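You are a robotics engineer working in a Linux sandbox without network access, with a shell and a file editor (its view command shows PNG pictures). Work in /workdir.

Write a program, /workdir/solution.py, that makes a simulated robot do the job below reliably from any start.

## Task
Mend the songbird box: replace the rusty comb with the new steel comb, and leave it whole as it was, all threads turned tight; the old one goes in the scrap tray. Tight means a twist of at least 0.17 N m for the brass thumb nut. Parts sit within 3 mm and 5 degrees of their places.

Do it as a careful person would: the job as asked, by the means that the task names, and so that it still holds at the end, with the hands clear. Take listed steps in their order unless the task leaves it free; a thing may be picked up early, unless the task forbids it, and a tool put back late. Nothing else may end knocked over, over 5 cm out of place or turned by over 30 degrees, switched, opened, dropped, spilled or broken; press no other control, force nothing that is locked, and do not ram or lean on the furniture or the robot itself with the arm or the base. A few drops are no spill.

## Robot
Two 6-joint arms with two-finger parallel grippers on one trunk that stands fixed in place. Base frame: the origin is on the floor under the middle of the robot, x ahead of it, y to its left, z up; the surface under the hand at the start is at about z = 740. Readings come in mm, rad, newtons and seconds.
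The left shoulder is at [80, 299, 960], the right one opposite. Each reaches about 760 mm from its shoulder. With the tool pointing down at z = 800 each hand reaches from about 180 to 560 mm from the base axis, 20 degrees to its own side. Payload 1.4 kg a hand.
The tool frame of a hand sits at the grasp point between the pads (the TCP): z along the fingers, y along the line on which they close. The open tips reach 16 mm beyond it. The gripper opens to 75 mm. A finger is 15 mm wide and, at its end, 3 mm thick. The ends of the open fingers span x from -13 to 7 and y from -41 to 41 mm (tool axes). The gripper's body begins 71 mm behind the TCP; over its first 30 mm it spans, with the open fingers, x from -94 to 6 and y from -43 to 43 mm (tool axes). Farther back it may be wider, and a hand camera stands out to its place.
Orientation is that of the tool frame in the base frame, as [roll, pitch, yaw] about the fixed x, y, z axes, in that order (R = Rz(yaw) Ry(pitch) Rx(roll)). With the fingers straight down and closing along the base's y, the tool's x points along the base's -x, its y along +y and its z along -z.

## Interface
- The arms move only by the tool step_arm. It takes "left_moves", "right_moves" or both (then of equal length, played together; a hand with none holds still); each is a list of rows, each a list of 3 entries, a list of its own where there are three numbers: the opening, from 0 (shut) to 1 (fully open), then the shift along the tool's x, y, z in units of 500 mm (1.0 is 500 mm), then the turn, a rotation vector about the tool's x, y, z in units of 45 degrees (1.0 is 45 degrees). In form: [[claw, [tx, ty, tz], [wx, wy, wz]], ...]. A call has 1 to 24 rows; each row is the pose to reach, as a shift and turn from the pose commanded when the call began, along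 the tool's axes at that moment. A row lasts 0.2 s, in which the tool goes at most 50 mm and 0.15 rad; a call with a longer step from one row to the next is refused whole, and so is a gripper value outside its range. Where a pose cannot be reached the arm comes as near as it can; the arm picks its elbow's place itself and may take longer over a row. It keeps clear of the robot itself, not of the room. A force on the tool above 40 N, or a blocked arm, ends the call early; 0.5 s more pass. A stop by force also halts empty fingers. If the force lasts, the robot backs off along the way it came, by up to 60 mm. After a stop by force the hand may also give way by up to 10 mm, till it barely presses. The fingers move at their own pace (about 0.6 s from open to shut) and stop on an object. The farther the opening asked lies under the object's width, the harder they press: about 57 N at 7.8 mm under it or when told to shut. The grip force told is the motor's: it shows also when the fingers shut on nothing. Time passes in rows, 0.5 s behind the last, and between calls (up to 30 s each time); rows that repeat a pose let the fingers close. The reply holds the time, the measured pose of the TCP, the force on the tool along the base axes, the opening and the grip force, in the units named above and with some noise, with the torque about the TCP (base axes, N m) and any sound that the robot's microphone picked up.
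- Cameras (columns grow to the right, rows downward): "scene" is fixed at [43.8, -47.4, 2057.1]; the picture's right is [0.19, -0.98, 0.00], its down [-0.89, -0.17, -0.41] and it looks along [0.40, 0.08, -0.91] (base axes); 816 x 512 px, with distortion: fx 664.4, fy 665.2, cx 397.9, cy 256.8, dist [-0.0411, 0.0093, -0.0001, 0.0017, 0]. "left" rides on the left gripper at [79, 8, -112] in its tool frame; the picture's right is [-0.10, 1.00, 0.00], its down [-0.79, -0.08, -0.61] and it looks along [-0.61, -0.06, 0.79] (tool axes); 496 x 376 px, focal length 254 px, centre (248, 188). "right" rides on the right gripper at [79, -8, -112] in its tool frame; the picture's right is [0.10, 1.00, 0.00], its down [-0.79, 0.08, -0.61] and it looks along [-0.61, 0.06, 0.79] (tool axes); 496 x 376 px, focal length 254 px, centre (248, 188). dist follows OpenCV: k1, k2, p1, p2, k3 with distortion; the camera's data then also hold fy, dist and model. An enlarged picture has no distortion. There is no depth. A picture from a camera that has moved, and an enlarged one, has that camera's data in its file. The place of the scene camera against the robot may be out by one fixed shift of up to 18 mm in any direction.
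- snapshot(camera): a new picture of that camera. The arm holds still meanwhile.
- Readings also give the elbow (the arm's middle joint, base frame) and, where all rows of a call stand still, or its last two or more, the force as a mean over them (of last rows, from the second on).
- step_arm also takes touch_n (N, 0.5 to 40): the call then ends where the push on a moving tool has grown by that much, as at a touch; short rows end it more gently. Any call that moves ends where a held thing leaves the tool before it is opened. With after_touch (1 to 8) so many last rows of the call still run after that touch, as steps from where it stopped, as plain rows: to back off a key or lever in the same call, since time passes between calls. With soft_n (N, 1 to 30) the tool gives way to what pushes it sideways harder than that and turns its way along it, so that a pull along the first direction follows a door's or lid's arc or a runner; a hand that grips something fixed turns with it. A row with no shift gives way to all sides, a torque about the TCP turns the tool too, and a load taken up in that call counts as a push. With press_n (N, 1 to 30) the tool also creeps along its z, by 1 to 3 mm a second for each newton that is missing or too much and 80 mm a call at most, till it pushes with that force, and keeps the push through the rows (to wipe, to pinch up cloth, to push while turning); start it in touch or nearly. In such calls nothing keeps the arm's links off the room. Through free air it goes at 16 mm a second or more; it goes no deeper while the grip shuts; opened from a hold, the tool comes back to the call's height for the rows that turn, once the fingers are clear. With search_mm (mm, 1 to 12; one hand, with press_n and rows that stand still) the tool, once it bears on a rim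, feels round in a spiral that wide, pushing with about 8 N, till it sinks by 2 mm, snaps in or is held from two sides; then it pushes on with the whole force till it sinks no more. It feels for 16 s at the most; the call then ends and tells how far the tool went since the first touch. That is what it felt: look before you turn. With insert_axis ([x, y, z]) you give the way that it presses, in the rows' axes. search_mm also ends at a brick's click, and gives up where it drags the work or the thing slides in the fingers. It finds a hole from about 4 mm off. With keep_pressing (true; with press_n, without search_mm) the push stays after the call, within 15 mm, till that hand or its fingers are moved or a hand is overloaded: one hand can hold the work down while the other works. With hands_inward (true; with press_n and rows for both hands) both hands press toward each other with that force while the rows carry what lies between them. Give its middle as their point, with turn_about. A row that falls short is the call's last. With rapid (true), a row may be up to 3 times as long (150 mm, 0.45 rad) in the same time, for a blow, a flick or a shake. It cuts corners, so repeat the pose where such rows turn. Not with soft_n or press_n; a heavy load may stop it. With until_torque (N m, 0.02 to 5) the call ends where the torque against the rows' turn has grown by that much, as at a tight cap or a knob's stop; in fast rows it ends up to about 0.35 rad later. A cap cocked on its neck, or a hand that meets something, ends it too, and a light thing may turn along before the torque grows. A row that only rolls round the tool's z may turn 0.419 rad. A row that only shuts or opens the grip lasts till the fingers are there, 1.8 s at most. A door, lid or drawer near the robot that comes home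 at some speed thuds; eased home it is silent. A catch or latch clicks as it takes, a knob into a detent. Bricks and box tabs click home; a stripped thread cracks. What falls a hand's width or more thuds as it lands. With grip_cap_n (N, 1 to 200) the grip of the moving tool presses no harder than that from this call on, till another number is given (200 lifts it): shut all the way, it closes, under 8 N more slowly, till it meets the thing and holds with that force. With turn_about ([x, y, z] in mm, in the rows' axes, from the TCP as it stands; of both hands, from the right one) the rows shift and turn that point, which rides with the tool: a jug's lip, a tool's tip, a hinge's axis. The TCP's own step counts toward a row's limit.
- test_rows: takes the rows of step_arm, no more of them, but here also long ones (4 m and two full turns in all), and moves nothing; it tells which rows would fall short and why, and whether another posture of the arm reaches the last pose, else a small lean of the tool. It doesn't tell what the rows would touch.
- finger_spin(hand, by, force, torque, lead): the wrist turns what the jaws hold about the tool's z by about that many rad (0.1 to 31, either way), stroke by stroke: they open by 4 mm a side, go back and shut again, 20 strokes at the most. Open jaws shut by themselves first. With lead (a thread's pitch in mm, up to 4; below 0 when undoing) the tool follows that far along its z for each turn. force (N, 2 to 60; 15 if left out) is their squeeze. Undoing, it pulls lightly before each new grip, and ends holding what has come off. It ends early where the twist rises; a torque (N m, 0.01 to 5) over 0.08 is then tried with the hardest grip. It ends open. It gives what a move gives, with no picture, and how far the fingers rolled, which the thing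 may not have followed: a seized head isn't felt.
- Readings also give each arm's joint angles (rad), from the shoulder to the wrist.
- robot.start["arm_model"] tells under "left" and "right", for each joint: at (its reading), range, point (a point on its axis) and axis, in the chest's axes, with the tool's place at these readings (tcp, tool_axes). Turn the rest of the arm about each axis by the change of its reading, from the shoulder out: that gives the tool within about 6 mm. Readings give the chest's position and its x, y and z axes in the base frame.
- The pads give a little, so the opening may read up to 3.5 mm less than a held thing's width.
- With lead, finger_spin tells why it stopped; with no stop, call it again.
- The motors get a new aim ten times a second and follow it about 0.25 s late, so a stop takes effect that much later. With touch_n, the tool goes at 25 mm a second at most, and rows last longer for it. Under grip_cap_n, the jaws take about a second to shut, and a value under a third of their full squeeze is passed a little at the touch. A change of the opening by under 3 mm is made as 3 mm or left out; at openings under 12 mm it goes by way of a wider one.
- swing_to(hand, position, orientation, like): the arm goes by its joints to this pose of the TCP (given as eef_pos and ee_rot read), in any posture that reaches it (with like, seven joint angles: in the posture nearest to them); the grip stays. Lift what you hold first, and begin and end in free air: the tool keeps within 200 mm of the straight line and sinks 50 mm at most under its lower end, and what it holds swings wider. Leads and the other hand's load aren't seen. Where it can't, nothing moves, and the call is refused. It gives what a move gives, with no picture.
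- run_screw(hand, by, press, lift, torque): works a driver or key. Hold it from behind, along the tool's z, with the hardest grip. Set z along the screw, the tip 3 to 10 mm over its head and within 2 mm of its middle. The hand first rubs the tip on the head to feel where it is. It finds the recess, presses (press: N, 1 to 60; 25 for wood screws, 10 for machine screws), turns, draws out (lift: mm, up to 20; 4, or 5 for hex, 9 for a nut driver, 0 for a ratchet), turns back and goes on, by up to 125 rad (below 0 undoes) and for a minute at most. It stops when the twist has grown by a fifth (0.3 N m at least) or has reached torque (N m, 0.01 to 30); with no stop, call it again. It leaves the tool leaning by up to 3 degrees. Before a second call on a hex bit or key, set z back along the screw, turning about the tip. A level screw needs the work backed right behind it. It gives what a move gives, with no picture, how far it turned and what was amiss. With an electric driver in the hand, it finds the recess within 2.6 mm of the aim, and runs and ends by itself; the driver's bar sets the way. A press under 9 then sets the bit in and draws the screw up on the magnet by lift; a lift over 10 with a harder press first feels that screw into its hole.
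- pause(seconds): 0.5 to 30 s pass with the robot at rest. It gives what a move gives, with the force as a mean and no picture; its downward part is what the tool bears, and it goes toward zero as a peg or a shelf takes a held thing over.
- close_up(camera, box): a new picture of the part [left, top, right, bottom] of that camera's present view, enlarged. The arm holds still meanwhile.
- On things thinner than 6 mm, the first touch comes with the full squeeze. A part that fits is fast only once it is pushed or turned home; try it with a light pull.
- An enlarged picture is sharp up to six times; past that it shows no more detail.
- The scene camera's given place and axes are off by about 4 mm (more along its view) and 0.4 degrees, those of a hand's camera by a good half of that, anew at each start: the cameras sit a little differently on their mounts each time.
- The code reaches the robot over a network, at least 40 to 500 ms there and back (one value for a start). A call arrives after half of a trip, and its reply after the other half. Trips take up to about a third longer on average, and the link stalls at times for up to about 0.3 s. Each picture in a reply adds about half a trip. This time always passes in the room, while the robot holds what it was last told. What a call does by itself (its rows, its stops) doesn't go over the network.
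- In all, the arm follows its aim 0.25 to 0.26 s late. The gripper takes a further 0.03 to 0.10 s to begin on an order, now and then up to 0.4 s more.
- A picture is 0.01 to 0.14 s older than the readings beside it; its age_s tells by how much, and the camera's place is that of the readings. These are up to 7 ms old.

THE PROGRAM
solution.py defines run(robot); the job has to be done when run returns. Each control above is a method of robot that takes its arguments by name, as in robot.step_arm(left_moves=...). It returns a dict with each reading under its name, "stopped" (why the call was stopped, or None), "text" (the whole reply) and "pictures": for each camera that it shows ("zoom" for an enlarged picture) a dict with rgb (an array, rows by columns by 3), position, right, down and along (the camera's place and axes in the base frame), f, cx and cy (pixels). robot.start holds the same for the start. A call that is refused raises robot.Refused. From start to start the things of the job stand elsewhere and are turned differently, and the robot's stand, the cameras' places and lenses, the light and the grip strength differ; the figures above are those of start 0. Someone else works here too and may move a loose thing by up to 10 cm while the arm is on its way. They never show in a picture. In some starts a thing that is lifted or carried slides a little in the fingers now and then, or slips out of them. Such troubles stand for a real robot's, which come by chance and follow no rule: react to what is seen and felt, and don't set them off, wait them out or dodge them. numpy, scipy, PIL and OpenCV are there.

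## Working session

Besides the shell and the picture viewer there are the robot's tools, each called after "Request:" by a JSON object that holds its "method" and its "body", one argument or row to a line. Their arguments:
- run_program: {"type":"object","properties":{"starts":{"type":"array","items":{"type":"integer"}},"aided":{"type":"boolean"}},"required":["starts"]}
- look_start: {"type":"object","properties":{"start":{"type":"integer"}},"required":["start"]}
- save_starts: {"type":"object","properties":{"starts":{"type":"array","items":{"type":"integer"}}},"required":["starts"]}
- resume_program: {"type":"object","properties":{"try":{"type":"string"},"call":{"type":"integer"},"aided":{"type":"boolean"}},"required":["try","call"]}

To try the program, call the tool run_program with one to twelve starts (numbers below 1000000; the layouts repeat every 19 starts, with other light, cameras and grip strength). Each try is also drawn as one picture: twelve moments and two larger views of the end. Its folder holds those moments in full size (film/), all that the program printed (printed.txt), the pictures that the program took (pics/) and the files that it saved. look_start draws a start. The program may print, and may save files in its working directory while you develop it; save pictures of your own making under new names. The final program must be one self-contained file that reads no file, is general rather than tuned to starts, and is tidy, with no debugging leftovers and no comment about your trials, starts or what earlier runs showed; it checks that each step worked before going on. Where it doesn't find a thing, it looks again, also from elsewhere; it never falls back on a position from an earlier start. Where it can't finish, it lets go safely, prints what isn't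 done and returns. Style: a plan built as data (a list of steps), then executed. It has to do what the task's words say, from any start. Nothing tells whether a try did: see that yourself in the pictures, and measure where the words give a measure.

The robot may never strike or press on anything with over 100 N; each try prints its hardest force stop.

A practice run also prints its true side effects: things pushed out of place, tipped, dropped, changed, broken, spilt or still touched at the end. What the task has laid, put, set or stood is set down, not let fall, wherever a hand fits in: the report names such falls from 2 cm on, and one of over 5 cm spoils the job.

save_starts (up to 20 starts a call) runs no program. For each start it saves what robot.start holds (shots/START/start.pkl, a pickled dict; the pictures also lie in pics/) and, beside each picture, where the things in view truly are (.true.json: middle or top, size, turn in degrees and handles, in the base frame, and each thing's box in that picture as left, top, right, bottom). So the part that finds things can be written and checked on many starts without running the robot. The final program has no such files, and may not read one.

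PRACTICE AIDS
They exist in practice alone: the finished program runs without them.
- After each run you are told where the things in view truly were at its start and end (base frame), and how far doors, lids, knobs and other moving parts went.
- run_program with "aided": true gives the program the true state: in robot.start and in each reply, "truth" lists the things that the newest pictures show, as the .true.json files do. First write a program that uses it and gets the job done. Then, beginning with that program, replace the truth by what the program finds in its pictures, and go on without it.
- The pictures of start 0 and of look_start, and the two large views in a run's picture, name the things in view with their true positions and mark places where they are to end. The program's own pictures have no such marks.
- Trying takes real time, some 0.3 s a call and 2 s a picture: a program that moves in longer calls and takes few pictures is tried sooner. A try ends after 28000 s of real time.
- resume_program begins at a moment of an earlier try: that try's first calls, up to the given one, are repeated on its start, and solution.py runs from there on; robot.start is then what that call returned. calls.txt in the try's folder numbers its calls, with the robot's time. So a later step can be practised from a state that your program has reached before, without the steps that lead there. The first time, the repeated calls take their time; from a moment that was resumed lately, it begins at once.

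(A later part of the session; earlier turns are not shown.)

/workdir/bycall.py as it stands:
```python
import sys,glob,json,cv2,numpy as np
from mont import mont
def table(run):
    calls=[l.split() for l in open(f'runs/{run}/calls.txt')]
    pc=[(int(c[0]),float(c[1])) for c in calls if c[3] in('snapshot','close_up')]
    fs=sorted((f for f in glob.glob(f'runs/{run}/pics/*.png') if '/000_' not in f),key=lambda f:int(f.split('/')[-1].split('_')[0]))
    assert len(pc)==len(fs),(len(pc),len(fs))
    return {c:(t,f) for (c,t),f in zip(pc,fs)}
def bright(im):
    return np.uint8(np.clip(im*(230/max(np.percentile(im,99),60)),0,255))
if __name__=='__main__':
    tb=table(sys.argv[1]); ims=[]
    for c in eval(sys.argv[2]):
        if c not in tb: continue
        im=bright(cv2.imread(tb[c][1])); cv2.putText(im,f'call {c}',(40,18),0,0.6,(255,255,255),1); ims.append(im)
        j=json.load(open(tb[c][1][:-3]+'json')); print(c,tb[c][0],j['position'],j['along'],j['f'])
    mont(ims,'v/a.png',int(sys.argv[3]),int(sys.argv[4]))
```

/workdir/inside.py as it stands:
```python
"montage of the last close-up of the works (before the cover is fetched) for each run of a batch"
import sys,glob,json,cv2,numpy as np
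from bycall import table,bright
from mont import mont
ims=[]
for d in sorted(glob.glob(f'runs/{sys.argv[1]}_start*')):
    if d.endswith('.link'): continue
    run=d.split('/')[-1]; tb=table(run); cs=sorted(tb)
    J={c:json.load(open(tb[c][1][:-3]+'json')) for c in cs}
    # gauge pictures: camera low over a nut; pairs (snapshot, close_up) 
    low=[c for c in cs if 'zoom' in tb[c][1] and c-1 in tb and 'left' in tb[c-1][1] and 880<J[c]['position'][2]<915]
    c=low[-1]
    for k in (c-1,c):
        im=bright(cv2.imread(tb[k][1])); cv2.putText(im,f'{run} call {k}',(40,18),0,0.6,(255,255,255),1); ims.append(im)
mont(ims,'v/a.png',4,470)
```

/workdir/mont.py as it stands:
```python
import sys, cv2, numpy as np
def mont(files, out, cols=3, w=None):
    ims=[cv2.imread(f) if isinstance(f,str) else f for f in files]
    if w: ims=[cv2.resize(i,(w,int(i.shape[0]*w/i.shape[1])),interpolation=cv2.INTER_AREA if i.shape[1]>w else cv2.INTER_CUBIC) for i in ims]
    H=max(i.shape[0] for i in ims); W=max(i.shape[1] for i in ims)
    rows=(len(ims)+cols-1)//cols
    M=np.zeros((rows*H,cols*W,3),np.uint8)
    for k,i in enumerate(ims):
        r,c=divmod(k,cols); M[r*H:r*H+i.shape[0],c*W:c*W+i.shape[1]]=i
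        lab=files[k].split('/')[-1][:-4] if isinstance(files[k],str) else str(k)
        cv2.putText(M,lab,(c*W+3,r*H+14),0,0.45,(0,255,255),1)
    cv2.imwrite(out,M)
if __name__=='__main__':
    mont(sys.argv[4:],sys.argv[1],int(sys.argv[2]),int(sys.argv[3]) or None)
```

Request:
{"method": "run_program", "body": {
  "starts": [180,182,183,184,185,186,187,188]
}}

```text
start 180: the program ran to its end; ended at 1413 s after 660 calls; force stops 0; side effects: none; picture: runs/047_start180/film.png
truly, at the start (base frame, mm): songbird box middle [480.0, 240.0, 800.0], turned -90.0 degrees; steel comb middle [636.0, 504.0, 752.0], turned 59.0 degrees; walnut cover middle [480.0, 240.0, 808.0], turned -90.0 degrees; clear dome middle [480.0, 240.0, 882.0], turned -90.0 degrees; yellow bird middle [480.0, 244.0, 871.0], turned -90.0 degrees; scrap tray top [567.0, 57.0, 744.0], turned -102.0 degrees; scrap tray middle [567.0, 57.0, 751.0], turned -102.0 degrees
truly, at the end (base frame, mm): songbird box middle [480.0, 240.0, 800.0], turned -90.0 degrees; walnut cover middle [478.0, 240.0, 808.0], turned -90.0 degrees; clear dome middle [479.0, 240.0, 882.0], turned -90.0 degrees; yellow bird middle [480.0, 244.0, 871.0], turned -88.0 degrees; rusty comb middle [551.0, 47.0, 750.0], turned -117.0 degrees; scrap tray top [567.0, 57.0, 744.0], turned -102.0 degrees; spares board middle [587.0, 465.0, 746.0], turned -114.0 degrees
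turn the far nut on tight: the far nut is not where it was
done

start 182: the program ran to its end; ended at 1208 s after 887 calls; force stops 0; side effects: none; picture: runs/047_start182/film.png
truly, at the start (base frame, mm): songbird box middle [530.0, 190.0, 800.0], turned -90.0 degrees; steel comb middle [642.0, 402.0, 758.0], turned 101.0 degrees; walnut cover middle [530.0, 190.0, 808.0], turned -90.0 degrees; clear dome middle [530.0, 190.0, 882.0], turned -90.0 degrees; yellow bird middle [530.0, 194.0, 871.0], turned -90.0 degrees; scrap tray top [593.0, -24.0, 744.0], turned -99.0 degrees; scrap tray middle [593.0, -24.0, 751.0], turned -99.0 degrees
truly, at the end (base frame, mm): songbird box middle [530.0, 190.0, 800.0], turned -90.0 degrees; walnut cover middle [529.0, 190.0, 808.0], turned -90.0 degrees; clear dome middle [530.0, 190.0, 882.0], turned -89.0 degrees; yellow bird middle [530.0, 194.0, 871.0], turned -88.0 degrees; rusty comb middle [595.0, -24.0, 750.0], turned -122.0 degrees; scrap tray top [593.0, -24.0, 744.0], turned -99.0 degrees; spares board middle [632.0, 410.0, 746.0], turned -93.0 degrees
done

start 183: the program ran to its end; ended at 1584 s after 943 calls; force stops 0; side effects: none; picture: runs/047_start183/film.png
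truly, at the start (base frame, mm): songbird box middle [480.0, 240.0, 800.0], turned -90.0 degrees; steel comb middle [583.0, 485.0, 752.0], turned 157.0 degrees; walnut cover middle [480.0, 240.0, 808.0], turned -90.0 degrees; clear dome middle [480.0, 240.0, 882.0], turned -90.0 degrees; yellow bird middle [480.0, 244.0, 871.0], turned -90.0 degrees; scrap tray top [557.0, 21.0, 744.0], turned -79.0 degrees; scrap tray middle [557.0, 21.0, 751.0], turned -79.0 degrees; spares board middle [527.0, 449.0, 746.0], turned -104.0 degrees
truly, at the end (base frame, mm): songbird box middle [479.0, 241.0, 800.0], turned -90.0 degrees; walnut cover middle [478.0, 241.0, 808.0], turned -89.0 degrees; clear dome middle [479.0, 240.0, 882.0], turned -90.0 degrees; yellow bird middle [479.0, 245.0, 871.0], turned -87.0 degrees; rusty comb middle [554.0, 21.0, 750.0], turned -120.0 degrees; scrap tray top [557.0, 21.0, 744.0], turned -79.0 degrees; spares board middle [524.0, 449.0, 746.0], turned -104.0 degrees
done

start 184: the program ran to its end; ended at 1254 s after 625 calls; force stops 0; side effects: none; picture: runs/047_start184/film.png
truly, at the start (base frame, mm): songbird box middle [530.0, 140.0, 800.0], turned -90.0 degrees; steel comb middle [576.0, 364.0, 756.0], turned -18.0 degrees; walnut cover middle [530.0, 140.0, 808.0], turned -90.0 degrees; clear dome middle [530.0, 140.0, 882.0], turned -90.0 degrees; yellow bird middle [530.0, 144.0, 871.0], turned -90.0 degrees; scrap tray top [605.0, -73.0, 744.0], turned -76.0 degrees; spares board middle [615.0, 370.0, 746.0], turned -98.0 degrees; scrap tray middle [605.0, -73.0, 751.0], turned -76.0 degrees
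truly, at the end (base frame, mm): songbird box middle [530.0, 140.0, 800.0], turned -90.0 degrees; walnut cover middle [529.0, 141.0, 808.0], turned -90.0 degrees; clear dome middle [530.0, 141.0, 882.0], turned -89.0 degrees; yellow bird middle [530.0, 144.0, 871.0], turned -87.0 degrees; rusty comb middle [604.0, -74.0, 750.0], turned -125.0 degrees; scrap tray top [605.0, -73.0, 744.0], turned -76.0 degrees; spares board middle [615.0, 370.0, 746.0], turned -98.0 degrees
take the bar off: something is in the way of the bar
done

start 185: the program ran to its end; ended at 1251 s after 721 calls; force stops 0; side effects: none; picture: runs/047_start185/film.png
truly, at the start (base frame, mm): songbird box middle [530.0, 190.0, 800.0], turned -90.0 degrees; steel comb middle [595.0, 500.0, 752.0], turned -114.0 degrees; walnut cover middle [530.0, 190.0, 808.0], turned -90.0 degrees; clear dome middle [530.0, 190.0, 882.0], turned -90.0 degrees; yellow bird middle [530.0, 194.0, 871.0], turned -90.0 degrees; scrap tray top [607.0, 1.0, 744.0], turned -90.0 degrees; scrap tray middle [607.0, 1.0, 751.0], turned -90.0 degrees
truly, at the end (base frame, mm): songbird box middle [530.0, 190.0, 800.0], turned -90.0 degrees; walnut cover middle [529.0, 191.0, 808.0], turned -90.0 degrees; clear dome middle [530.0, 191.0, 882.0], turned -89.0 degrees; yellow bird middle [530.0, 194.0, 871.0], turned -89.0 degrees; rusty comb middle [608.0, -2.0, 750.0], turned -118.0 degrees; scrap tray top [607.0, 1.0, 744.0], turned -90.0 degrees; spares board middle [615.0, 448.0, 746.0], turned -76.0 degrees
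turn the near nut on tight: the near nut is not where it was
done

start 186: the program ran to its end; ended at 1616 s after 1150 calls; force stops 0; side effects: none; picture: runs/047_start186/film.png
truly, at the start (base frame, mm): songbird box middle [530.0, 190.0, 800.0], turned -90.0 degrees; steel comb middle [579.0, 433.0, 756.0], turned 45.0 degrees; walnut cover middle [530.0, 190.0, 808.0], turned -90.0 degrees; clear dome middle [530.0, 190.0, 882.0], turned -90.0 degrees; yellow bird middle [530.0, 194.0, 871.0], turned -90.0 degrees; scrap tray top [622.0, 15.0, 744.0], turned -93.0 degrees; scrap tray middle [622.0, 15.0, 751.0], turned -93.0 degrees
truly, at the end (base frame, mm): songbird box middle [530.0, 190.0, 800.0], turned -90.0 degrees; walnut cover middle [529.0, 190.0, 808.0], turned -90.0 degrees; clear dome middle [530.0, 189.0, 882.0], turned -89.0 degrees; yellow bird middle [530.0, 194.0, 871.0], turned -88.0 degrees; rusty comb middle [621.0, 11.0, 750.0], turned -117.0 degrees; scrap tray top [622.0, 15.0, 744.0], turned -93.0 degrees; spares board middle [609.0, 444.0, 746.0], turned -77.0 degrees
put the dome on: the dome is not where it was
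done

start 187: the program ran to its end; ended at 1226 s after 662 calls; force stops 0; side effects: none; picture: runs/047_start187/film.png
truly, at the start (base frame, mm): songbird box middle [480.0, 190.0, 800.0], turned -90.0 degrees; steel comb middle [531.0, 407.0, 757.0], turned -36.0 degrees; walnut cover middle [480.0, 190.0, 808.0], turned -90.0 degrees; clear dome middle [480.0, 190.0, 882.0], turned -90.0 degrees; yellow bird middle [480.0, 194.0, 871.0], turned -90.0 degrees; scrap tray top [546.0, -18.0, 744.0], turned -80.0 degrees; scrap tray middle [546.0, -18.0, 751.0], turned -80.0 degrees; spares board middle [569.0, 423.0, 746.0], turned -99.0 degrees
truly, at the end (base frame, mm): songbird box middle [480.0, 190.0, 800.0], turned -90.0 degrees; walnut cover middle [480.0, 190.0, 808.0], turned -90.0 degrees; clear dome middle [480.0, 190.0, 882.0], turned -91.0 degrees; yellow bird middle [480.0, 194.0, 871.0], turned -87.0 degrees; rusty comb middle [544.0, -20.0, 750.0], turned -123.0 degrees; scrap tray top [546.0, -18.0, 744.0], turned -80.0 degrees; spares board middle [569.0, 423.0, 746.0], turned -99.0 degrees
done

start 188: the program ran to its end; ended at 1216 s after 706 calls; force stops 0; side effects: none; picture: runs/047_start188/film.png
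truly, at the start (base frame, mm): songbird box middle [530.0, 190.0, 800.0], turned -90.0 degrees; steel comb middle [682.0, 463.0, 749.0], turned 78.0 degrees; walnut cover middle [530.0, 190.0, 808.0], turned -90.0 degrees; clear dome middle [530.0, 190.0, 882.0], turned -90.0 degrees; yellow bird middle [530.0, 194.0, 871.0], turned -90.0 degrees; scrap tray top [608.0, -25.0, 744.0], turned -90.0 degrees; scrap tray middle [608.0, -25.0, 751.0], turned -90.0 degrees; spares board middle [586.0, 442.0, 746.0], turned -55.0 degrees
truly, at the end (base frame, mm): songbird box middle [530.0, 190.0, 800.0], turned -90.0 degrees; walnut cover middle [530.0, 190.0, 808.0], turned -90.0 degrees; clear dome middle [531.0, 190.0, 882.0], turned -90.0 degrees; yellow bird middle [530.0, 194.0, 871.0], turned -88.0 degrees; rusty comb middle [606.0, -26.0, 750.0], turned -121.0 degrees; scrap tray top [608.0, -25.0, 744.0], turned -90.0 degrees; spares board middle [586.0, 442.0, 746.0], turned -55.0 degrees
put the steel comb on: the steel comb is not where it was
done
```

```bash
cd /workdir && python summ.py 047 6 && python inside.py 047
```

```text
047_start180 19 at call 660 real 2000s cpu 90s: en pop@-2.7 T0.28/0.36 T0.24/0.34 snap@11.4
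  [9] inspect bar fit53 pic[100] share=0.76 n=271 d=[-2.88  0.33  3.18  0.16  2.   -0.06]
  [10] sight tray fit61 pic[112] share=0.43 n=169 d=[ 2.79 -0.63  0.44 -0.01 -0.06  0.04]
  [13] sight far nut fit88 pic[142] share=0.09 n=325 d=[ 1.95  2.78  0.96  0.07 -0.05 -0.01]
  [13] !! TROUBLE turn the far nut on tight the far nut is not where it was 
047_start182 19 at call 887 real 1903s cpu 108s: e pop@-1.1 T0.25/0.24/0.31/0.18/0.06/0.25/0.39 T0.25/0.36 snap@10.8
  [9] inspect bar fit54 pic[199] share=0.74 n=271 d=[-3.23  0.31  3.6   0.29  2.01  0.03]
  [14] sight box fit107 pic[310, 311] share=0.45 n=1576 d=[-0.15 -0.79 -1.32  0.29 -0.06 -0.16]
  [14] sight box fit109 pic[312, 314] share=0.45 n=1565 d=[-0.19 -0.02 -0.12  0.05  0.03  0.01]
  [14] sight box fit110 pic[315, 317] share=0.47 n=1613 d=[ 0.2   0.35 -0.01  0.07 -0.07  0.12]
  [14] sight box fit111 pic[318, 319] share=0.47 n=1618 d=[ 0.3  -0.16 -0.2   0.03  0.02  0.11]
  [14] sight box fit113 pic[325, 326] share=0.47 n=1715 d=[ 0.14  0.87 -0.45 -0.   -0.05  0.07]
047_start183 19 at call 943 real 2294s cpu 125s: e pop@-0.9 T0.24/0.28/0.39 T0.29/0.34 snap@11.3
  [6] sight box fit21 pic[93, 96] share=0.47 n=1309 d=[-0.06 -0.23 -0.26  0.    0.05 -0.03]
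  [6] inspect cover fit23 pic[102] share=0.63 n=626 d=[ 0.61 -0.08 -5.77  0.01 -0.32  1.96]
  [8] sight box fit41 pic[180, 183] share=0.44 n=1512 d=[0.73 0.88 0.45 0.31 0.04 0.05]
  [8] sight box fit42 pic[186, 189] share=0.46 n=1892 d=[ 0.66  0.21  0.25  0.16 -0.3   0.06]
  [8] sight box fit43 pic[192, 195] share=0.42 n=1870 d=[ 0.27  0.39 -0.13 -0.15 -0.23 -0.1 ]
  [8] sight box fit44 pic[198, 201] share=0.44 n=1884 d=[ 0.01 -0.23 -0.02 -0.25 -0.27 -0.17]
047_start184 19 at call 625 real 1858s cpu 78s: en pop@-1.6 T0.22/0.37 T0.29/0.28/0.46 snap@14.7
  [9] inspect bar fit54 pic[96] share=0.84 n=265 d=[-2.33  0.24  2.7  -0.04  1.56 -0.27]
  [9] !! TROUBLE take the bar off something is in the way of the bar 
047_start185 19 at call 721 real 1881s cpu 115s: e pop@-2.0 T0.24/0.34 T0.21/0.32/0.35 snap@9.4
  [13] sight box fit94 pic[178, 179] share=0.44 n=1557 d=[-0.12  1.32 -0.83  0.11  0.26 -0.23]
  [13] sight box fit96 pic[180, 181] share=0.43 n=1582 d=[ 0.29  0.55 -0.09  0.03  0.11  0.04]
  [13] sight box fit98 pic[184, 185] share=0.47 n=1492 d=[ 0.24  1.98 -0.65  0.21  0.2   0.21]
  [14] sight near nut fit102 pic[192] share=0.04 n=323 d=[ 0.41 -0.27  0.04 -0.01 -0.01 -0.  ]
  [14] !! TROUBLE turn the near nut on tight the near nut is not where it was 
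  [14r497] sight box fit111 pic[202, 204] share=0.46 n=1584 d=[ 0.    0.08  0.13 -0.02  0.05  0.02]
047_start186 19 at call 1150 real 2434s cpu 103s:  pop@-1.7 T0.19/0.27/0.3/0.15/0.16/0.33/0.38 T0.21/0.3/0.31/0.4 snap@13.2
  [9] inspect bar fit54 pic[260] share=0.77 n=264 d=[-1.88  0.27  2.68 -0.13  1.62  0.3 ]
  [14] sight box fit110 pic[435, 437] share=0.47 n=1654 d=[-0.03  0.84 -0.87  0.07 -0.04  0.26]
  [14] sight box fit111 pic[440, 442] share=0.46 n=1655 d=[-0.35  0.12 -0.22  0.02  0.03  0.22]
  [14] sight box fit113 pic[450, 452] share=0.46 n=1639 d=[ 0.22  0.5  -0.67  0.16 -0.07  0.15]
  [17] sight dome fit154 pic[581] share=0.12 n=190 d=[ 0.06  0.11  0.1  -0.   -0.    0.  ]
  [17] !! TROUBLE put the dome on the dome is not where it was 
047_start187 19 at call 662 real 1848s cpu 103s: e pop@-1.5 T0.22/0.28/0.25/0.2/0.24/0.36 T0.29/0.35 snap@15.3
  [8] sight box fit41 pic[75, 76] share=0.45 n=1501 d=[ 0.23  0.42 -0.34  0.21  0.08  0.16]
  [8] sight box fit42 pic[77, 78] share=0.45 n=1857 d=[-0.39 -1.33 -0.14 -0.08 -0.05 -0.19]
  [8] sight box fit44 pic[81, 82] share=0.45 n=1905 d=[ 0.87 -0.45  0.75 -0.2  -0.42  0.1 ]
  [8] sight box fit45 pic[83, 84] share=0.45 n=1910 d=[ 0.97 -0.42  0.42 -0.19 -0.37  0.15]
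  [8] sight box fit46 pic[85, 86] share=0.47 n=1916 d=[ 0.63 -0.47  0.79 -0.19 -0.31  0.06]
  [9] sight box fit52 pic[94, 95] share=0.45 n=2381 d=[ 0.07 -0.51 -0.31 -0.06 -0.09 -0.01]
047_start188 19 at call 706 real 1856s cpu 119s: e pop@-1.7 T0.2/0.22/0.23/0.09/0.18/0.3/0.39 T0.21/0.3/0.33/0.43 snap@13.3
  [4] sight dome fit12 pic[32] share=0.45 n=184 d=[-1.34 -1.26  0.62 -0.1   0.1   0.01]
  [9] inspect bar fit56 pic[107] share=0.72 n=268 d=[-2.24  0.3   2.87 -0.54  2.    0.07]
  [9] inspect bar fit57 pic[108] share=0.73 n=256 d=[ 3.63 -0.64 -3.27 -0.26 -2.61 -0.26]
  [11] sight steel comb fit67 pic[121] share=0.35 n=543 d=[-0.89 -4.25 -1.82 -0.54 -0.08 -0.06]
  [11] sight steel comb fit68 pic[122] share=0.32 n=580 d=[-0.68 -0.01  0.14  0.11  0.04  0.03]
  [11] sight steel comb fit69 pic[123] share=0.28 n=526 d=[-0.1   0.43  0.18  0.01 -0.05  0.09]
```

View /workdir/v/a.png

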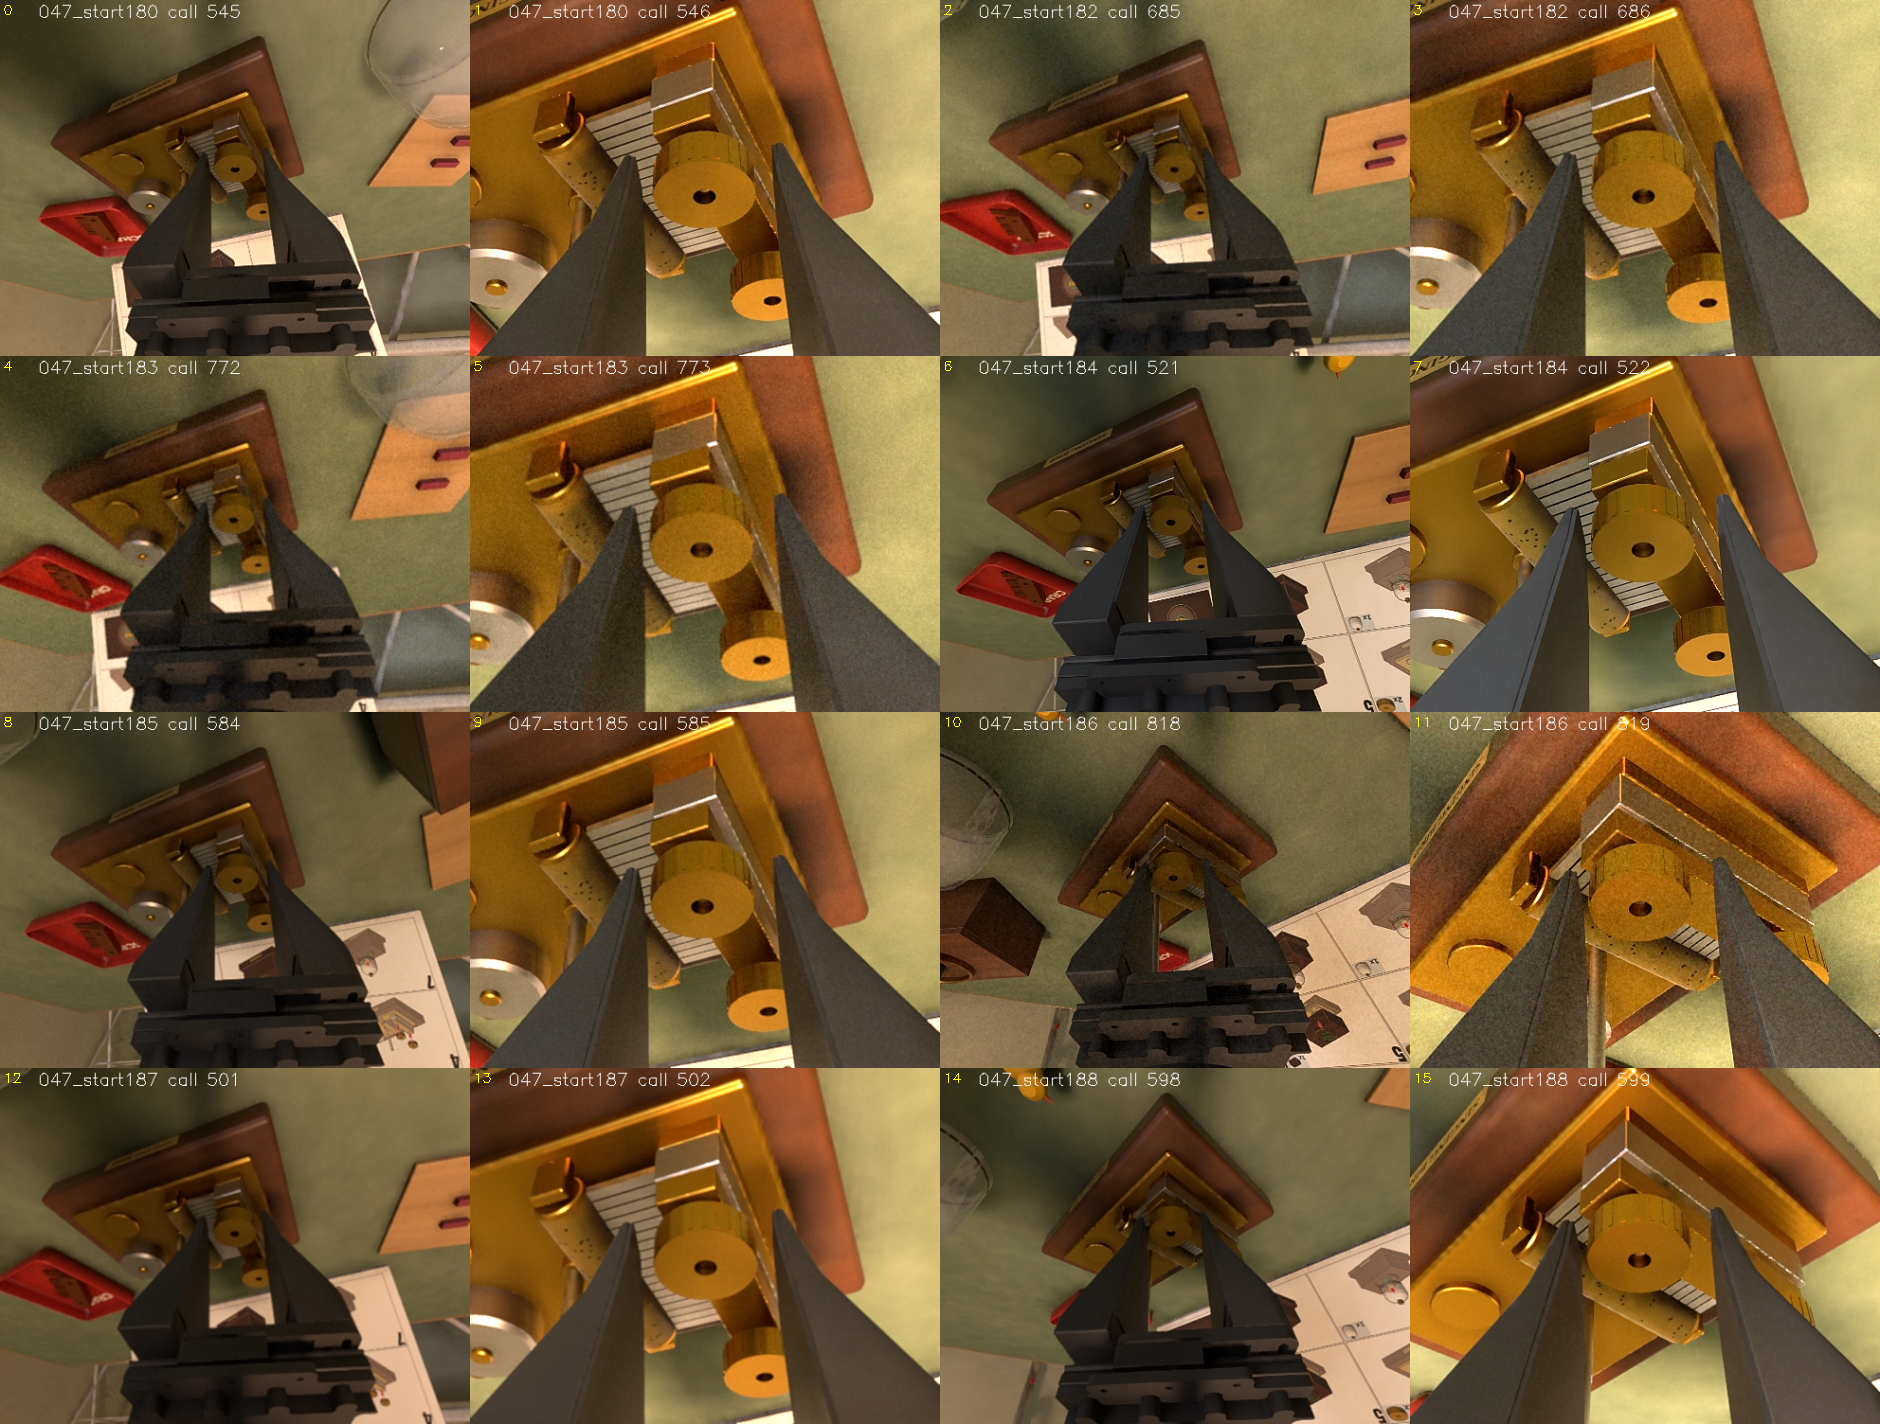

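```bash
cd /workdir && awk '/== step 11 /,/== step 12 /' runs/047_start188/dbg.txt | grep -v guess | cut -c1-190 | head -40; echo; awk '/== step 9 /,/== step 10 /' runs/047_start184/dbg.txt | cut -c1-190 | tail -32; for r in runs/047_start18?; do echo $r $(grep "nut height" $r/dbg.txt | tail -1) ; grep "gauge \(steel\|bar\)" $r/dbg.txt; done
```

```text
== step 11 at call 322 real 859s cpu 63s: put the steel comb on
#323 20r  t=563 p=[655.4, 457.0, 806.1] F=[-0.1, -0.5, 0.1] Tz=0.04 w=31.2 
  sight steel comb fit67 pic[121] share=0.35 n=543 d=[-0.89 -4.25 -1.82 -0.54 -0.08 -0.06]
#325 5r  t=565 p=[658.5, 456.2, 778.7] F=[1.0, 0.0, 0.5] Tz=0.01 w=31.2 
  sight steel comb fit68 pic[122] share=0.32 n=580 d=[-0.68 -0.01  0.14  0.11  0.04  0.03]
#327 5r  t=567 p=[657.5, 455.7, 765.9] F=[-2.8, 0.2, 0.3] Tz=0.0 w=31.2 
  sight steel comb fit69 pic[123] share=0.28 n=526 d=[-0.1   0.43  0.18  0.01 -0.05  0.09]
!! TROUBLE put the steel comb on the steel comb is not where it was 
== step 11r328 at call 328 real 868s cpu 64s: recover
#329 2r  t=568 p=[657.5, 456.1, 764.7] F=[1.2, 0.7, -0.6] Tz=0.0 w=31.2 
#330 3r  t=570 p=[656.9, 455.8, 763.6] F=[3.4, 1.0, -0.6] Tz=-0.02 w=42.2 
#331 9r  t=572 p=[654.6, 455.8, 818.4] F=[-9.3, -3.7, -0.9] Tz=0.02 w=42.2 
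#332 9r  t=574 p=[557.0, 427.5, 939.0] F=[2.9, 1.1, 0.0] Tz=-0.04 w=0.0 
#335 8r  t=584 p=[582.5, 489.9, 856.6] F=[0.3, 0.0, 1.6] Tz=0.01 w=0.0 
  sight steel comb fit70 pic[126] share=0.69 n=382 d=[ 1.08 -0.3   1.78  1.18 -0.74  0.09]
#337 12r  t=590 p=[654.6, 456.8, 807.2] F=[6.7, 2.5, -0.2] Tz=0.02 w=30.0 
  sight steel comb fit71 pic[127] share=0.78 n=467 d=[ 2.07  1.55  0.69 -0.38  0.32  0.25]
#339 5r  t=592 p=[652.9, 456.2, 778.2] F=[8.8, 3.3, -0.4] Tz=0.02 w=30.0 
  sight steel comb fit72 pic[128] share=0.67 n=480 d=[-1.14 -0.62 -1.09  0.1  -0.1   0.07]
#341 4r  t=594 p=[654.6, 456.2, 766.5] F=[-0.1, 0.2, 0.2] Tz=0.0 w=30.0 
  sight steel comb fit73 pic[129] share=0.70 n=439 d=[-0.24  0.39 -0.78  0.09 -0.06 -0.01]
#343 2r  t=595 p=[654.1, 456.2, 762.8] F=[-3.6, -1.4, 0.7] Tz=-0.02 w=30.0 
#344 3r  t=597 p=[653.8, 454.6, 764.0] F=[-4.6, -1.3, 0.8] Tz=0.03 w=17.2 
#345 6r  t=598 p=[649.9, 453.5, 765.3] F=[1.0, 0.2, -2.4] Tz=-0.03 w=17.2 
#346 4r  t=600 p=[647.4, 452.9, 773.9] F=[0.5, -0.3, -1.4] Tz=-0.01 w=17.2 
#347 2r  t=601 p=[644.8, 452.1, 773.6] F=[-1.9, -1.1, -2.9] Tz=0.01 w=17.2 
  inspect steel comb fit74 pic[130] share=0.80 n=343 d=[-0.14 -0.12  0.72 -1.75 -0.99 -0.21]
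  parking -> (258,180,740,90|0) hand -90 2.7s
#349 24r  t=610 p=[413.0, 272.5, 897.7] F=[2.1, 1.3, -1.5] Tz=0.0 w=17.2 
#350 14r  t=613 p=[261.4, 218.5, 783.1] F=[-1.1, 0.4, 0.8] Tz=-0.01 w=17.2 
  inspect steel comb fit75 pic[131] share=0.62 n=328 d=[-0.01  0.04  0.05  0.03 -0.06  0.13]
#352 3r  t=614 p=[263.1, 218.0, 767.9] F=[0.0, 0.0, -1.0] Tz=0.03 w=17.2 
#353 6r  t=616 p=[265.4, 215.5, 758.3] F=[-2.6, 1.8, 10.5] Tz=-0.02 w=17.2 
#354 4r  t=618 p=[267.2, 213.3, 758.2] F=[-3.0, 3.5, 16.2] Tz=-0.02 w=17.2 
  lower [] -> -2.2951257869758592
#355 3r  t=619 p=[267.4, 213.8, 758.4] F=[-1.0, -0.7, 2.7] Tz=0.01 w=17.2 
#356 3r  t=620 p=[266.7, 212.9, 758.1] F=[-0.6, 0.6, 2.0] Tz=-0.03 w=28.0 
#357 4r  t=622 p=[264.3, 213.1, 778.8] F=[0.8, 0.6, -1.8] Tz=0.01 w=28.0 
  sight steel comb fit76 pic[132] share=0.64 n=397 d=[ 0.53 -2.   -2.73  0.    0.04 -0.8 ]
#359 24r  t=628 p=[241.8, 182.6, 813.5] F=[-0.4, 0.1, -1.2] Tz=-0.01 w=31.2 

#259 4r  t=548 p=[529.1, 192.2, 818.5] F=[-0.5, -0.9, 0.8] Tz=-0.01 w=27.9 
  sight box fit53 pic[94, 95] share=0.59 n=2125 d=[-0.17 -0.33 -0.1  -0.01  0.02  0.01]
#262 2r  t=551 p=[528.3, 194.2, 814.0] F=[1.0, -0.3, -0.2] Tz=-0.01 w=27.9 
#263 3r  t=552 p=[528.7, 194.3, 813.9] F=[1.6, -0.7, 0.3] Tz=0.02 w=15.0 
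#264 6r  t=554 p=[527.7, 193.6, 819.7] F=[-1.8, 0.6, -2.1] Tz=0.0 w=15.0 
#265 4r  t=556 p=[527.9, 193.8, 826.1] F=[1.4, -0.3, -2.6] Tz=0.01 w=15.0 
#266 3r  t=558 p=[525.9, 194.4, 839.9] F=[-0.5, -0.4, -2.6] Tz=-0.02 w=15.0 
  inspect bar fit54 pic[96] share=0.84 n=265 d=[-2.33  0.24  2.7  -0.04  1.56 -0.27]
  tray_spot -> (605,-72,744,-35|0) hand -35 0.0s
  tray_spot -> (605,-72,744,-35|0) hand -35 0.0s
  parking -> (320,-60,740,-54|0) hand -54 0.6s
#268 19r  t=564 p=[324.2, -68.9, 783.8] F=[-0.1, -0.1, -0.6] Tz=0.02 w=15.0 
  inspect bar fit55 pic[97] share=0.69 n=259 d=[-0.06 -0.01  0.24  0.03 -0.15 -0.07]
#270 3r  t=566 p=[325.0, -68.2, 766.9] F=[-2.4, 4.7, 0.9] Tz=0.03 w=15.0 
#271 6r  t=568 p=[325.4, -68.4, 764.0] F=[-2.4, 2.6, 6.4] Tz=0.0 w=15.0 
  lower [] -> 6.619143348409807
!! TROUBLE take the bar off something is in the way of the bar 
== step 9r271 at call 271 real 848s cpu 44s: recover
#272 8r  t=570 p=[323.3, -65.7, 791.0] F=[0.1, 0.0, -1.0] Tz=-0.01 w=15.0 
  tray_spot -> (605,-72,744,-35|0) hand -35 0.0s
  tray_spot -> (605,-72,744,-35|0) hand -35 0.0s
  parking -> (295,240,740,-75|0) hand -74 0.7s
#273 21r  t=576 p=[306.6, 239.1, 782.1] F=[0.0, -0.4, 0.2] Tz=0.0 w=15.0 
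  inspect bar fit56 pic[98] share=0.83 n=256 d=[ 0.32 -0.05 -0.32 -0.03  0.32 -0.02]
#275 3r  t=578 p=[306.2, 238.9, 764.9] F=[-0.4, -0.8, 0.3] Tz=0.02 w=15.0 
#276 6r  t=580 p=[306.3, 238.3, 757.5] F=[-2.9, 0.9, 13.1] Tz=-0.03 w=15.0 
  lower [] -> 0.9090046364198088
#277 3r  t=582 p=[306.3, 238.1, 758.3] F=[-2.7, 0.4, 1.3] Tz=-0.01 w=15.0 
#278 3r  t=583 p=[306.6, 237.6, 758.5] F=[-1.5, 0.6, 0.8] Tz=-0.01 w=26.2 
#279 5r  t=585 p=[306.5, 237.2, 779.4] F=[0.1, 1.3, -2.4] Tz=-0.03 w=26.2 
  sight bar fit57 pic[99] share=0.81 n=360 d=[ 1.38 -0.64  1.18  0.04  0.    0.24]
== step 10 at call 280 real 871s cpu 45s: put the rusty comb in the scrap tray
runs/047_start180 nut height -0.01
    gauge steel comb share 0.78 n 597 [-0.52 -0.54 -0.58 -0.72 -0.51 -0.13]
    gauge bar share 0.63 n 418 [-0.88  0.08  0.2  -0.05  0.54 -0.21]
runs/047_start182 nut height 0.05
    gauge steel comb share 0.72 n 601 [-0.79 -0.04 -0.23 -0.86 -0.43  0.04]
    gauge bar share 0.62 n 416 [-0.32  0.   -0.22 -0.1  -0.13 -0.25]
runs/047_start183 nut height 0.51
    gauge steel comb share 0.67 n 594 [-0.2   0.27 -0.28 -0.88 -0.62 -0.02]
    gauge bar share 0.59 n 410 [-0.91 -0.78 -0.15 -0.23 -0.27 -0.56]
runs/047_start184 nut height -0.18
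    gauge steel comb share 0.81 n 600 [-0.41 -0.56 -0.62 -0.81 -0.56 -0.15]
    gauge bar share 0.74 n 419 [-0.54 -0.53  0.78 -0.04  0.48 -0.45]
runs/047_start185 nut height 0.08
    gauge steel comb share 0.74 n 601 [-0.7   0.94 -0.21 -0.95 -0.42 -0.12]
    gauge bar share 0.66 n 416 [-0.47  0.18  0.09 -0.11  0.6  -0.48]
runs/047_start186 nut height -0.08
    gauge steel comb share 0.78 n 597 [-0.31 -0.45 -0.83 -0.77 -0.57  0.13]
    gauge bar share 0.71 n 417 [-1.79 -0.08  0.88 -0.2   0.57 -0.28]
runs/047_start187 nut height -0.37
    gauge steel comb share 0.70 n 607 [-0.08 -0.18 -0.11 -1.07 -0.52  0.12]
    gauge bar share 0.64 n 409 [ 0.31 -0.66 -0.18 -0.15  0.71 -0.42]
runs/047_start188 nut height 0.57
    gauge steel comb share 0.77 n 597 [-0.59  0.63 -0.57 -0.97 -0.45  0.12]
    gauge bar share 0.71 n 567 [-1.06 -0.41  0.52 -0.07  0.88 -0.41]
```

```bash
cd /workdir && awk '/== step 2 /,/== step 3 /' runs/047_start188/dbg.txt | cut -c1-170; grep "parking" runs/047_start184/dbg.txt; grep "lower" runs/047_start184/dbg.txt; python bycall.py 047_start184 "[269]" 1 600 && cp v/a.png v/b.png && cat fits.py && python fits.py 047_start188 "[5,67,69,70]" 2 600
```

```text
== step 2 at call 22 real 48s cpu 10s: find the steel comb
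#23 16r  t=43 p=[415.0, 416.3, 926.0] F=[2.5, 0.7, 0.4] Tz=0.03 w=0.0 
    guess False (568,432,746,-60|0) -> (567,432,748,-58|4) 0.11 -2 430
    guess True (566,433,740,-60|0) -> (571,433,740,-56|0) 0.12 4 420
    guess False (566,433,746,-60|0) -> (570,435,747,-56|6) 0.17 20 425
    guess True (542,417,740,124|0) -> (552,420,740,124|0) 0.15 4 355
    guess False (542,417,746,124|0) -> (544,423,745,130|22) 0.17 27 384
    guess True (549,457,740,32|0) -> (559,461,740,34|0) 0.12 10 367
    guess False (549,457,746,32|0) -> (552,453,745,34|17) 0.13 3 375
    guess True (560,404,740,109|0) -> (552,420,740,124|0) 0.16 6 355
    guess False (560,404,746,109|0) -> (548,416,750,120|29) 0.02 23 392
    guess False (595,451,746,124|0) -> (605,461,750,127|3) 0.13 13 366
    guess True (566,433,740,-60|0) -> (570,434,740,-56|0) 0.13 1 474
    guess False (566,433,746,-60|0) -> (566,435,751,-54|10) 0.12 2 490
    guess True (550,421,740,124|0) -> (555,422,739,124|0) 0.12 -4 405
    guess False (550,421,746,124|0) -> (547,422,743,128|22) 0.13 25 417
    guess True (575,434,740,138|0) -> (555,422,739,124|0) 0.12 2 398
    guess False (575,434,746,138|0) -> (579,441,750,126|11) -0.04 -16 372
    guess True (549,457,740,32|0) -> (554,458,740,34|0) 0.11 5 393
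    guess False (549,457,746,32|0) -> (551,452,745,34|17) 0.14 4 410
    guess False (731,355,746,88|0) -> (732,343,745,88|30) 0.39 16 246
    guess True (717,305,740,88|0) -> (751,296,741,87|0) 0.35 31 315
    guess False (717,305,746,88|0) -> (715,300,744,87|21) 0.38 37 243
    guess True (721,354,740,81|0) -> (734,352,740,79|0) 0.19 -7 346
    guess False (721,354,746,81|0) -> (721,351,741,89|15) 0.42 35 287
    guess True (722,347,740,116|0) -> (731,347,741,112|0) 0.18 -17 366
    guess False (722,347,746,116|0) -> (721,351,741,100|16) 0.38 31 300
    guess True (735,301,740,131|0) -> (748,308,741,120|0) 0.25 2 358
    guess False (735,301,746,131|0) -> (738,294,741,123|30) 0.39 22 309
    guess False (738,296,746,131|0) -> (739,305,751,136|35) 0.18 9 313
    guess True (721,350,740,81|0) -> (733,352,741,78|0) 0.20 -6 340
    guess False (721,350,746,81|0) -> (719,351,742,87|15) 0.45 35 263
    guess True (722,347,740,116|0) -> (732,345,740,115|0) 0.19 -11 357
    guess False (722,347,746,116|0) -> (721,349,741,101|16) 0.41 35 300
    guess True (736,352,740,88|0) -> (733,351,740,87|0) 0.24 -2 314
    guess False (736,352,746,88|0) -> (739,351,742,89|29) 0.34 23 169
    guess True (728,282,740,46|0) -> (727,293,740,47|0) 0.14 -24 356
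    guess False (728,282,746,46|0) -> (725,277,738,57|23) 0.32 37 285
    guess False (720,239,746,116|0) -> (720,248,739,109|18) 0.37 35 291
    guess True (703,259,740,60|0) -> (729,303,741,77|0) 0.17 -7 290
    guess False (703,259,746,60|0) -> (703,256,750,65|23) 0.40 43 269
    guess True (715,252,740,-116|0) -> (730,246,741,-101|0) 0.15 -18 358
    guess False (715,252,746,-116|0) -> (713,249,753,-113|31) 0.28 39 327
    guess True (713,253,740,109|0) -> (726,248,740,99|0) 0.20 -9 333
    guess False (713,253,746,109|0) -> (714,250,743,107|22) 0.33 35 295
    guess True (676,239,740,152|0) -> (693,213,741,154|0) -0.09 -13 109
    guess False (676,239,746,152|0) -> (675,218,751,155|13) -0.12 -1 122
    guess False (527,752,746,-180|0) -> (540,753,767,180|8) 0.45 41 269
    guess True (553,774,740,-152|0) -> (565,784,741,-145|0) 0.18 -12 271
    guess False (553,774,746,-152|0) -> (568,769,757,-151|19) 0.29 15 253
    guess True (540,781,740,-180|0) -> (570,794,741,178|0) 0.39 47 257
    guess False (540,781,746,-180|0) -> (557,777,753,175|11) 0.43 42 226
    guess True (549,792,740,11|0) -> (563,802,740,-2|0) 0.26 4 312
    guess False (549,792,746,11|0) -> (554,785,743,-1|30) 0.22 36 319
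    guess True (557,775,740,32|0) -> (567,814,742,38|0) 0.22 -3 307
    guess False (557,775,746,32|0) -> (551,774,750,32|31) 0.25 28 330
#31 19r  t=59 p=[579.8, 421.4, 908.3] F=[-5.6, -1.7, -1.1] Tz=0.02 w=0.0 
    guess False (719,351,742,87|15) -> (725,354,751,88|36) 0.26 27 288
    guess True (734,358,740,81|0) -> (750,350,742,87|0) 0.41 41 341
    guess False (734,358,746,81|0) -> (731,353,743,82|16) 0.43 30 328
    guess True (727,315,740,60|0) -> (729,292,740,51|0) 0.13 -24 298
    guess False (727,315,746,60|0) -> (719,292,742,62|29) 0.22 28 240
    guess True (756,352,740,-109|0) -> (770,337,744,-93|0) 0.28 12 406
    guess False (756,352,746,-109|0) -> (760,344,722,-115|43) 0.06 42 352
    guess True (698,426,740,-18|0) -> (694,447,739,-14|0) 0.41 26 252
    guess False (698,426,746,-18|0) -> (697,447,738,-13|7) 0.62 28 312
  sight steel comb fit5 pic[20] share=0.70 n=312 d=[-6.92 19.9  -7.66  4.24  5.59  4.44]
== step 3 at call 32 real 86s cpu 22s: find the tray
  parking -> (345,90,740,-36|0) hand -36 0.3s
  parking -> (449,300,740,90|0) hand 0 0.2s
  parking -> (370,420,740,21|0) hand 21 0.7s
  parking -> (370,210,740,-106|0) hand -16 0.2s
  parking -> (445,-60,740,-133|0) hand -43 0.3s
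  parking -> (320,-60,740,-54|0) hand -54 0.6s
  parking -> (295,240,740,-75|0) hand -74 0.7s
  lower [] -> 1.4666260782946665
  lower [] -> -1.6045290052888959
  lower [] -> -0.6804207325874359
  lower [] -> 0.7027254649073029
  lower [] -> 2.8821714593460683
  lower [] -> 6.619143348409807
  lower [] -> 0.9090046364198088
  lower [] -> -0.17492157575713918
  lower [] -> -0.6525338422864024
  lower [] -> -0.1551972615197883
  lower [] -> 0.01552616491619574
  lower [] -> 1.0413068338285711
  lower [] -> 0.24742504707728585
  lower [] -> 0.13962488263769046
269 564.0 [269.1, 27.4, 864.3] [0.4124, -0.7185, -0.56] 561.2
"fits.py RUN '[fit numbers]' cols width : overlays of logged fits (green = result, red = guess)"
import sys
from dv import *
exec(open('src/z_dev.py').read())
def load(run):
    st,S=shots(run); return S,thaw(pickle.load(open(f'runs/{run}/fits.pkl','rb')))
def views_of(S,f): return [View(S[i][0],M,gripper_bodies(f['width'])) for i,M in f['views']]
if __name__=='__main__':
    S,F=load(sys.argv[1]); ims=[]
    for k in eval(sys.argv[2]):
        f=F[k]
        for v in views_of(S,f)[-1 if len(sys.argv)>5 else 0:]:
            im=overlay(v,[(f['shape'],f['T'])],k=3,others=f['others'],gap=4); cv2.putText(im,f"fit {k} {f['what']}",(90,40),0,1.2,(255,255,255),2); ims.append(im)
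    mont(ims,'v/a.png',int(sys.argv[3]),int(sys.argv[4]))
```

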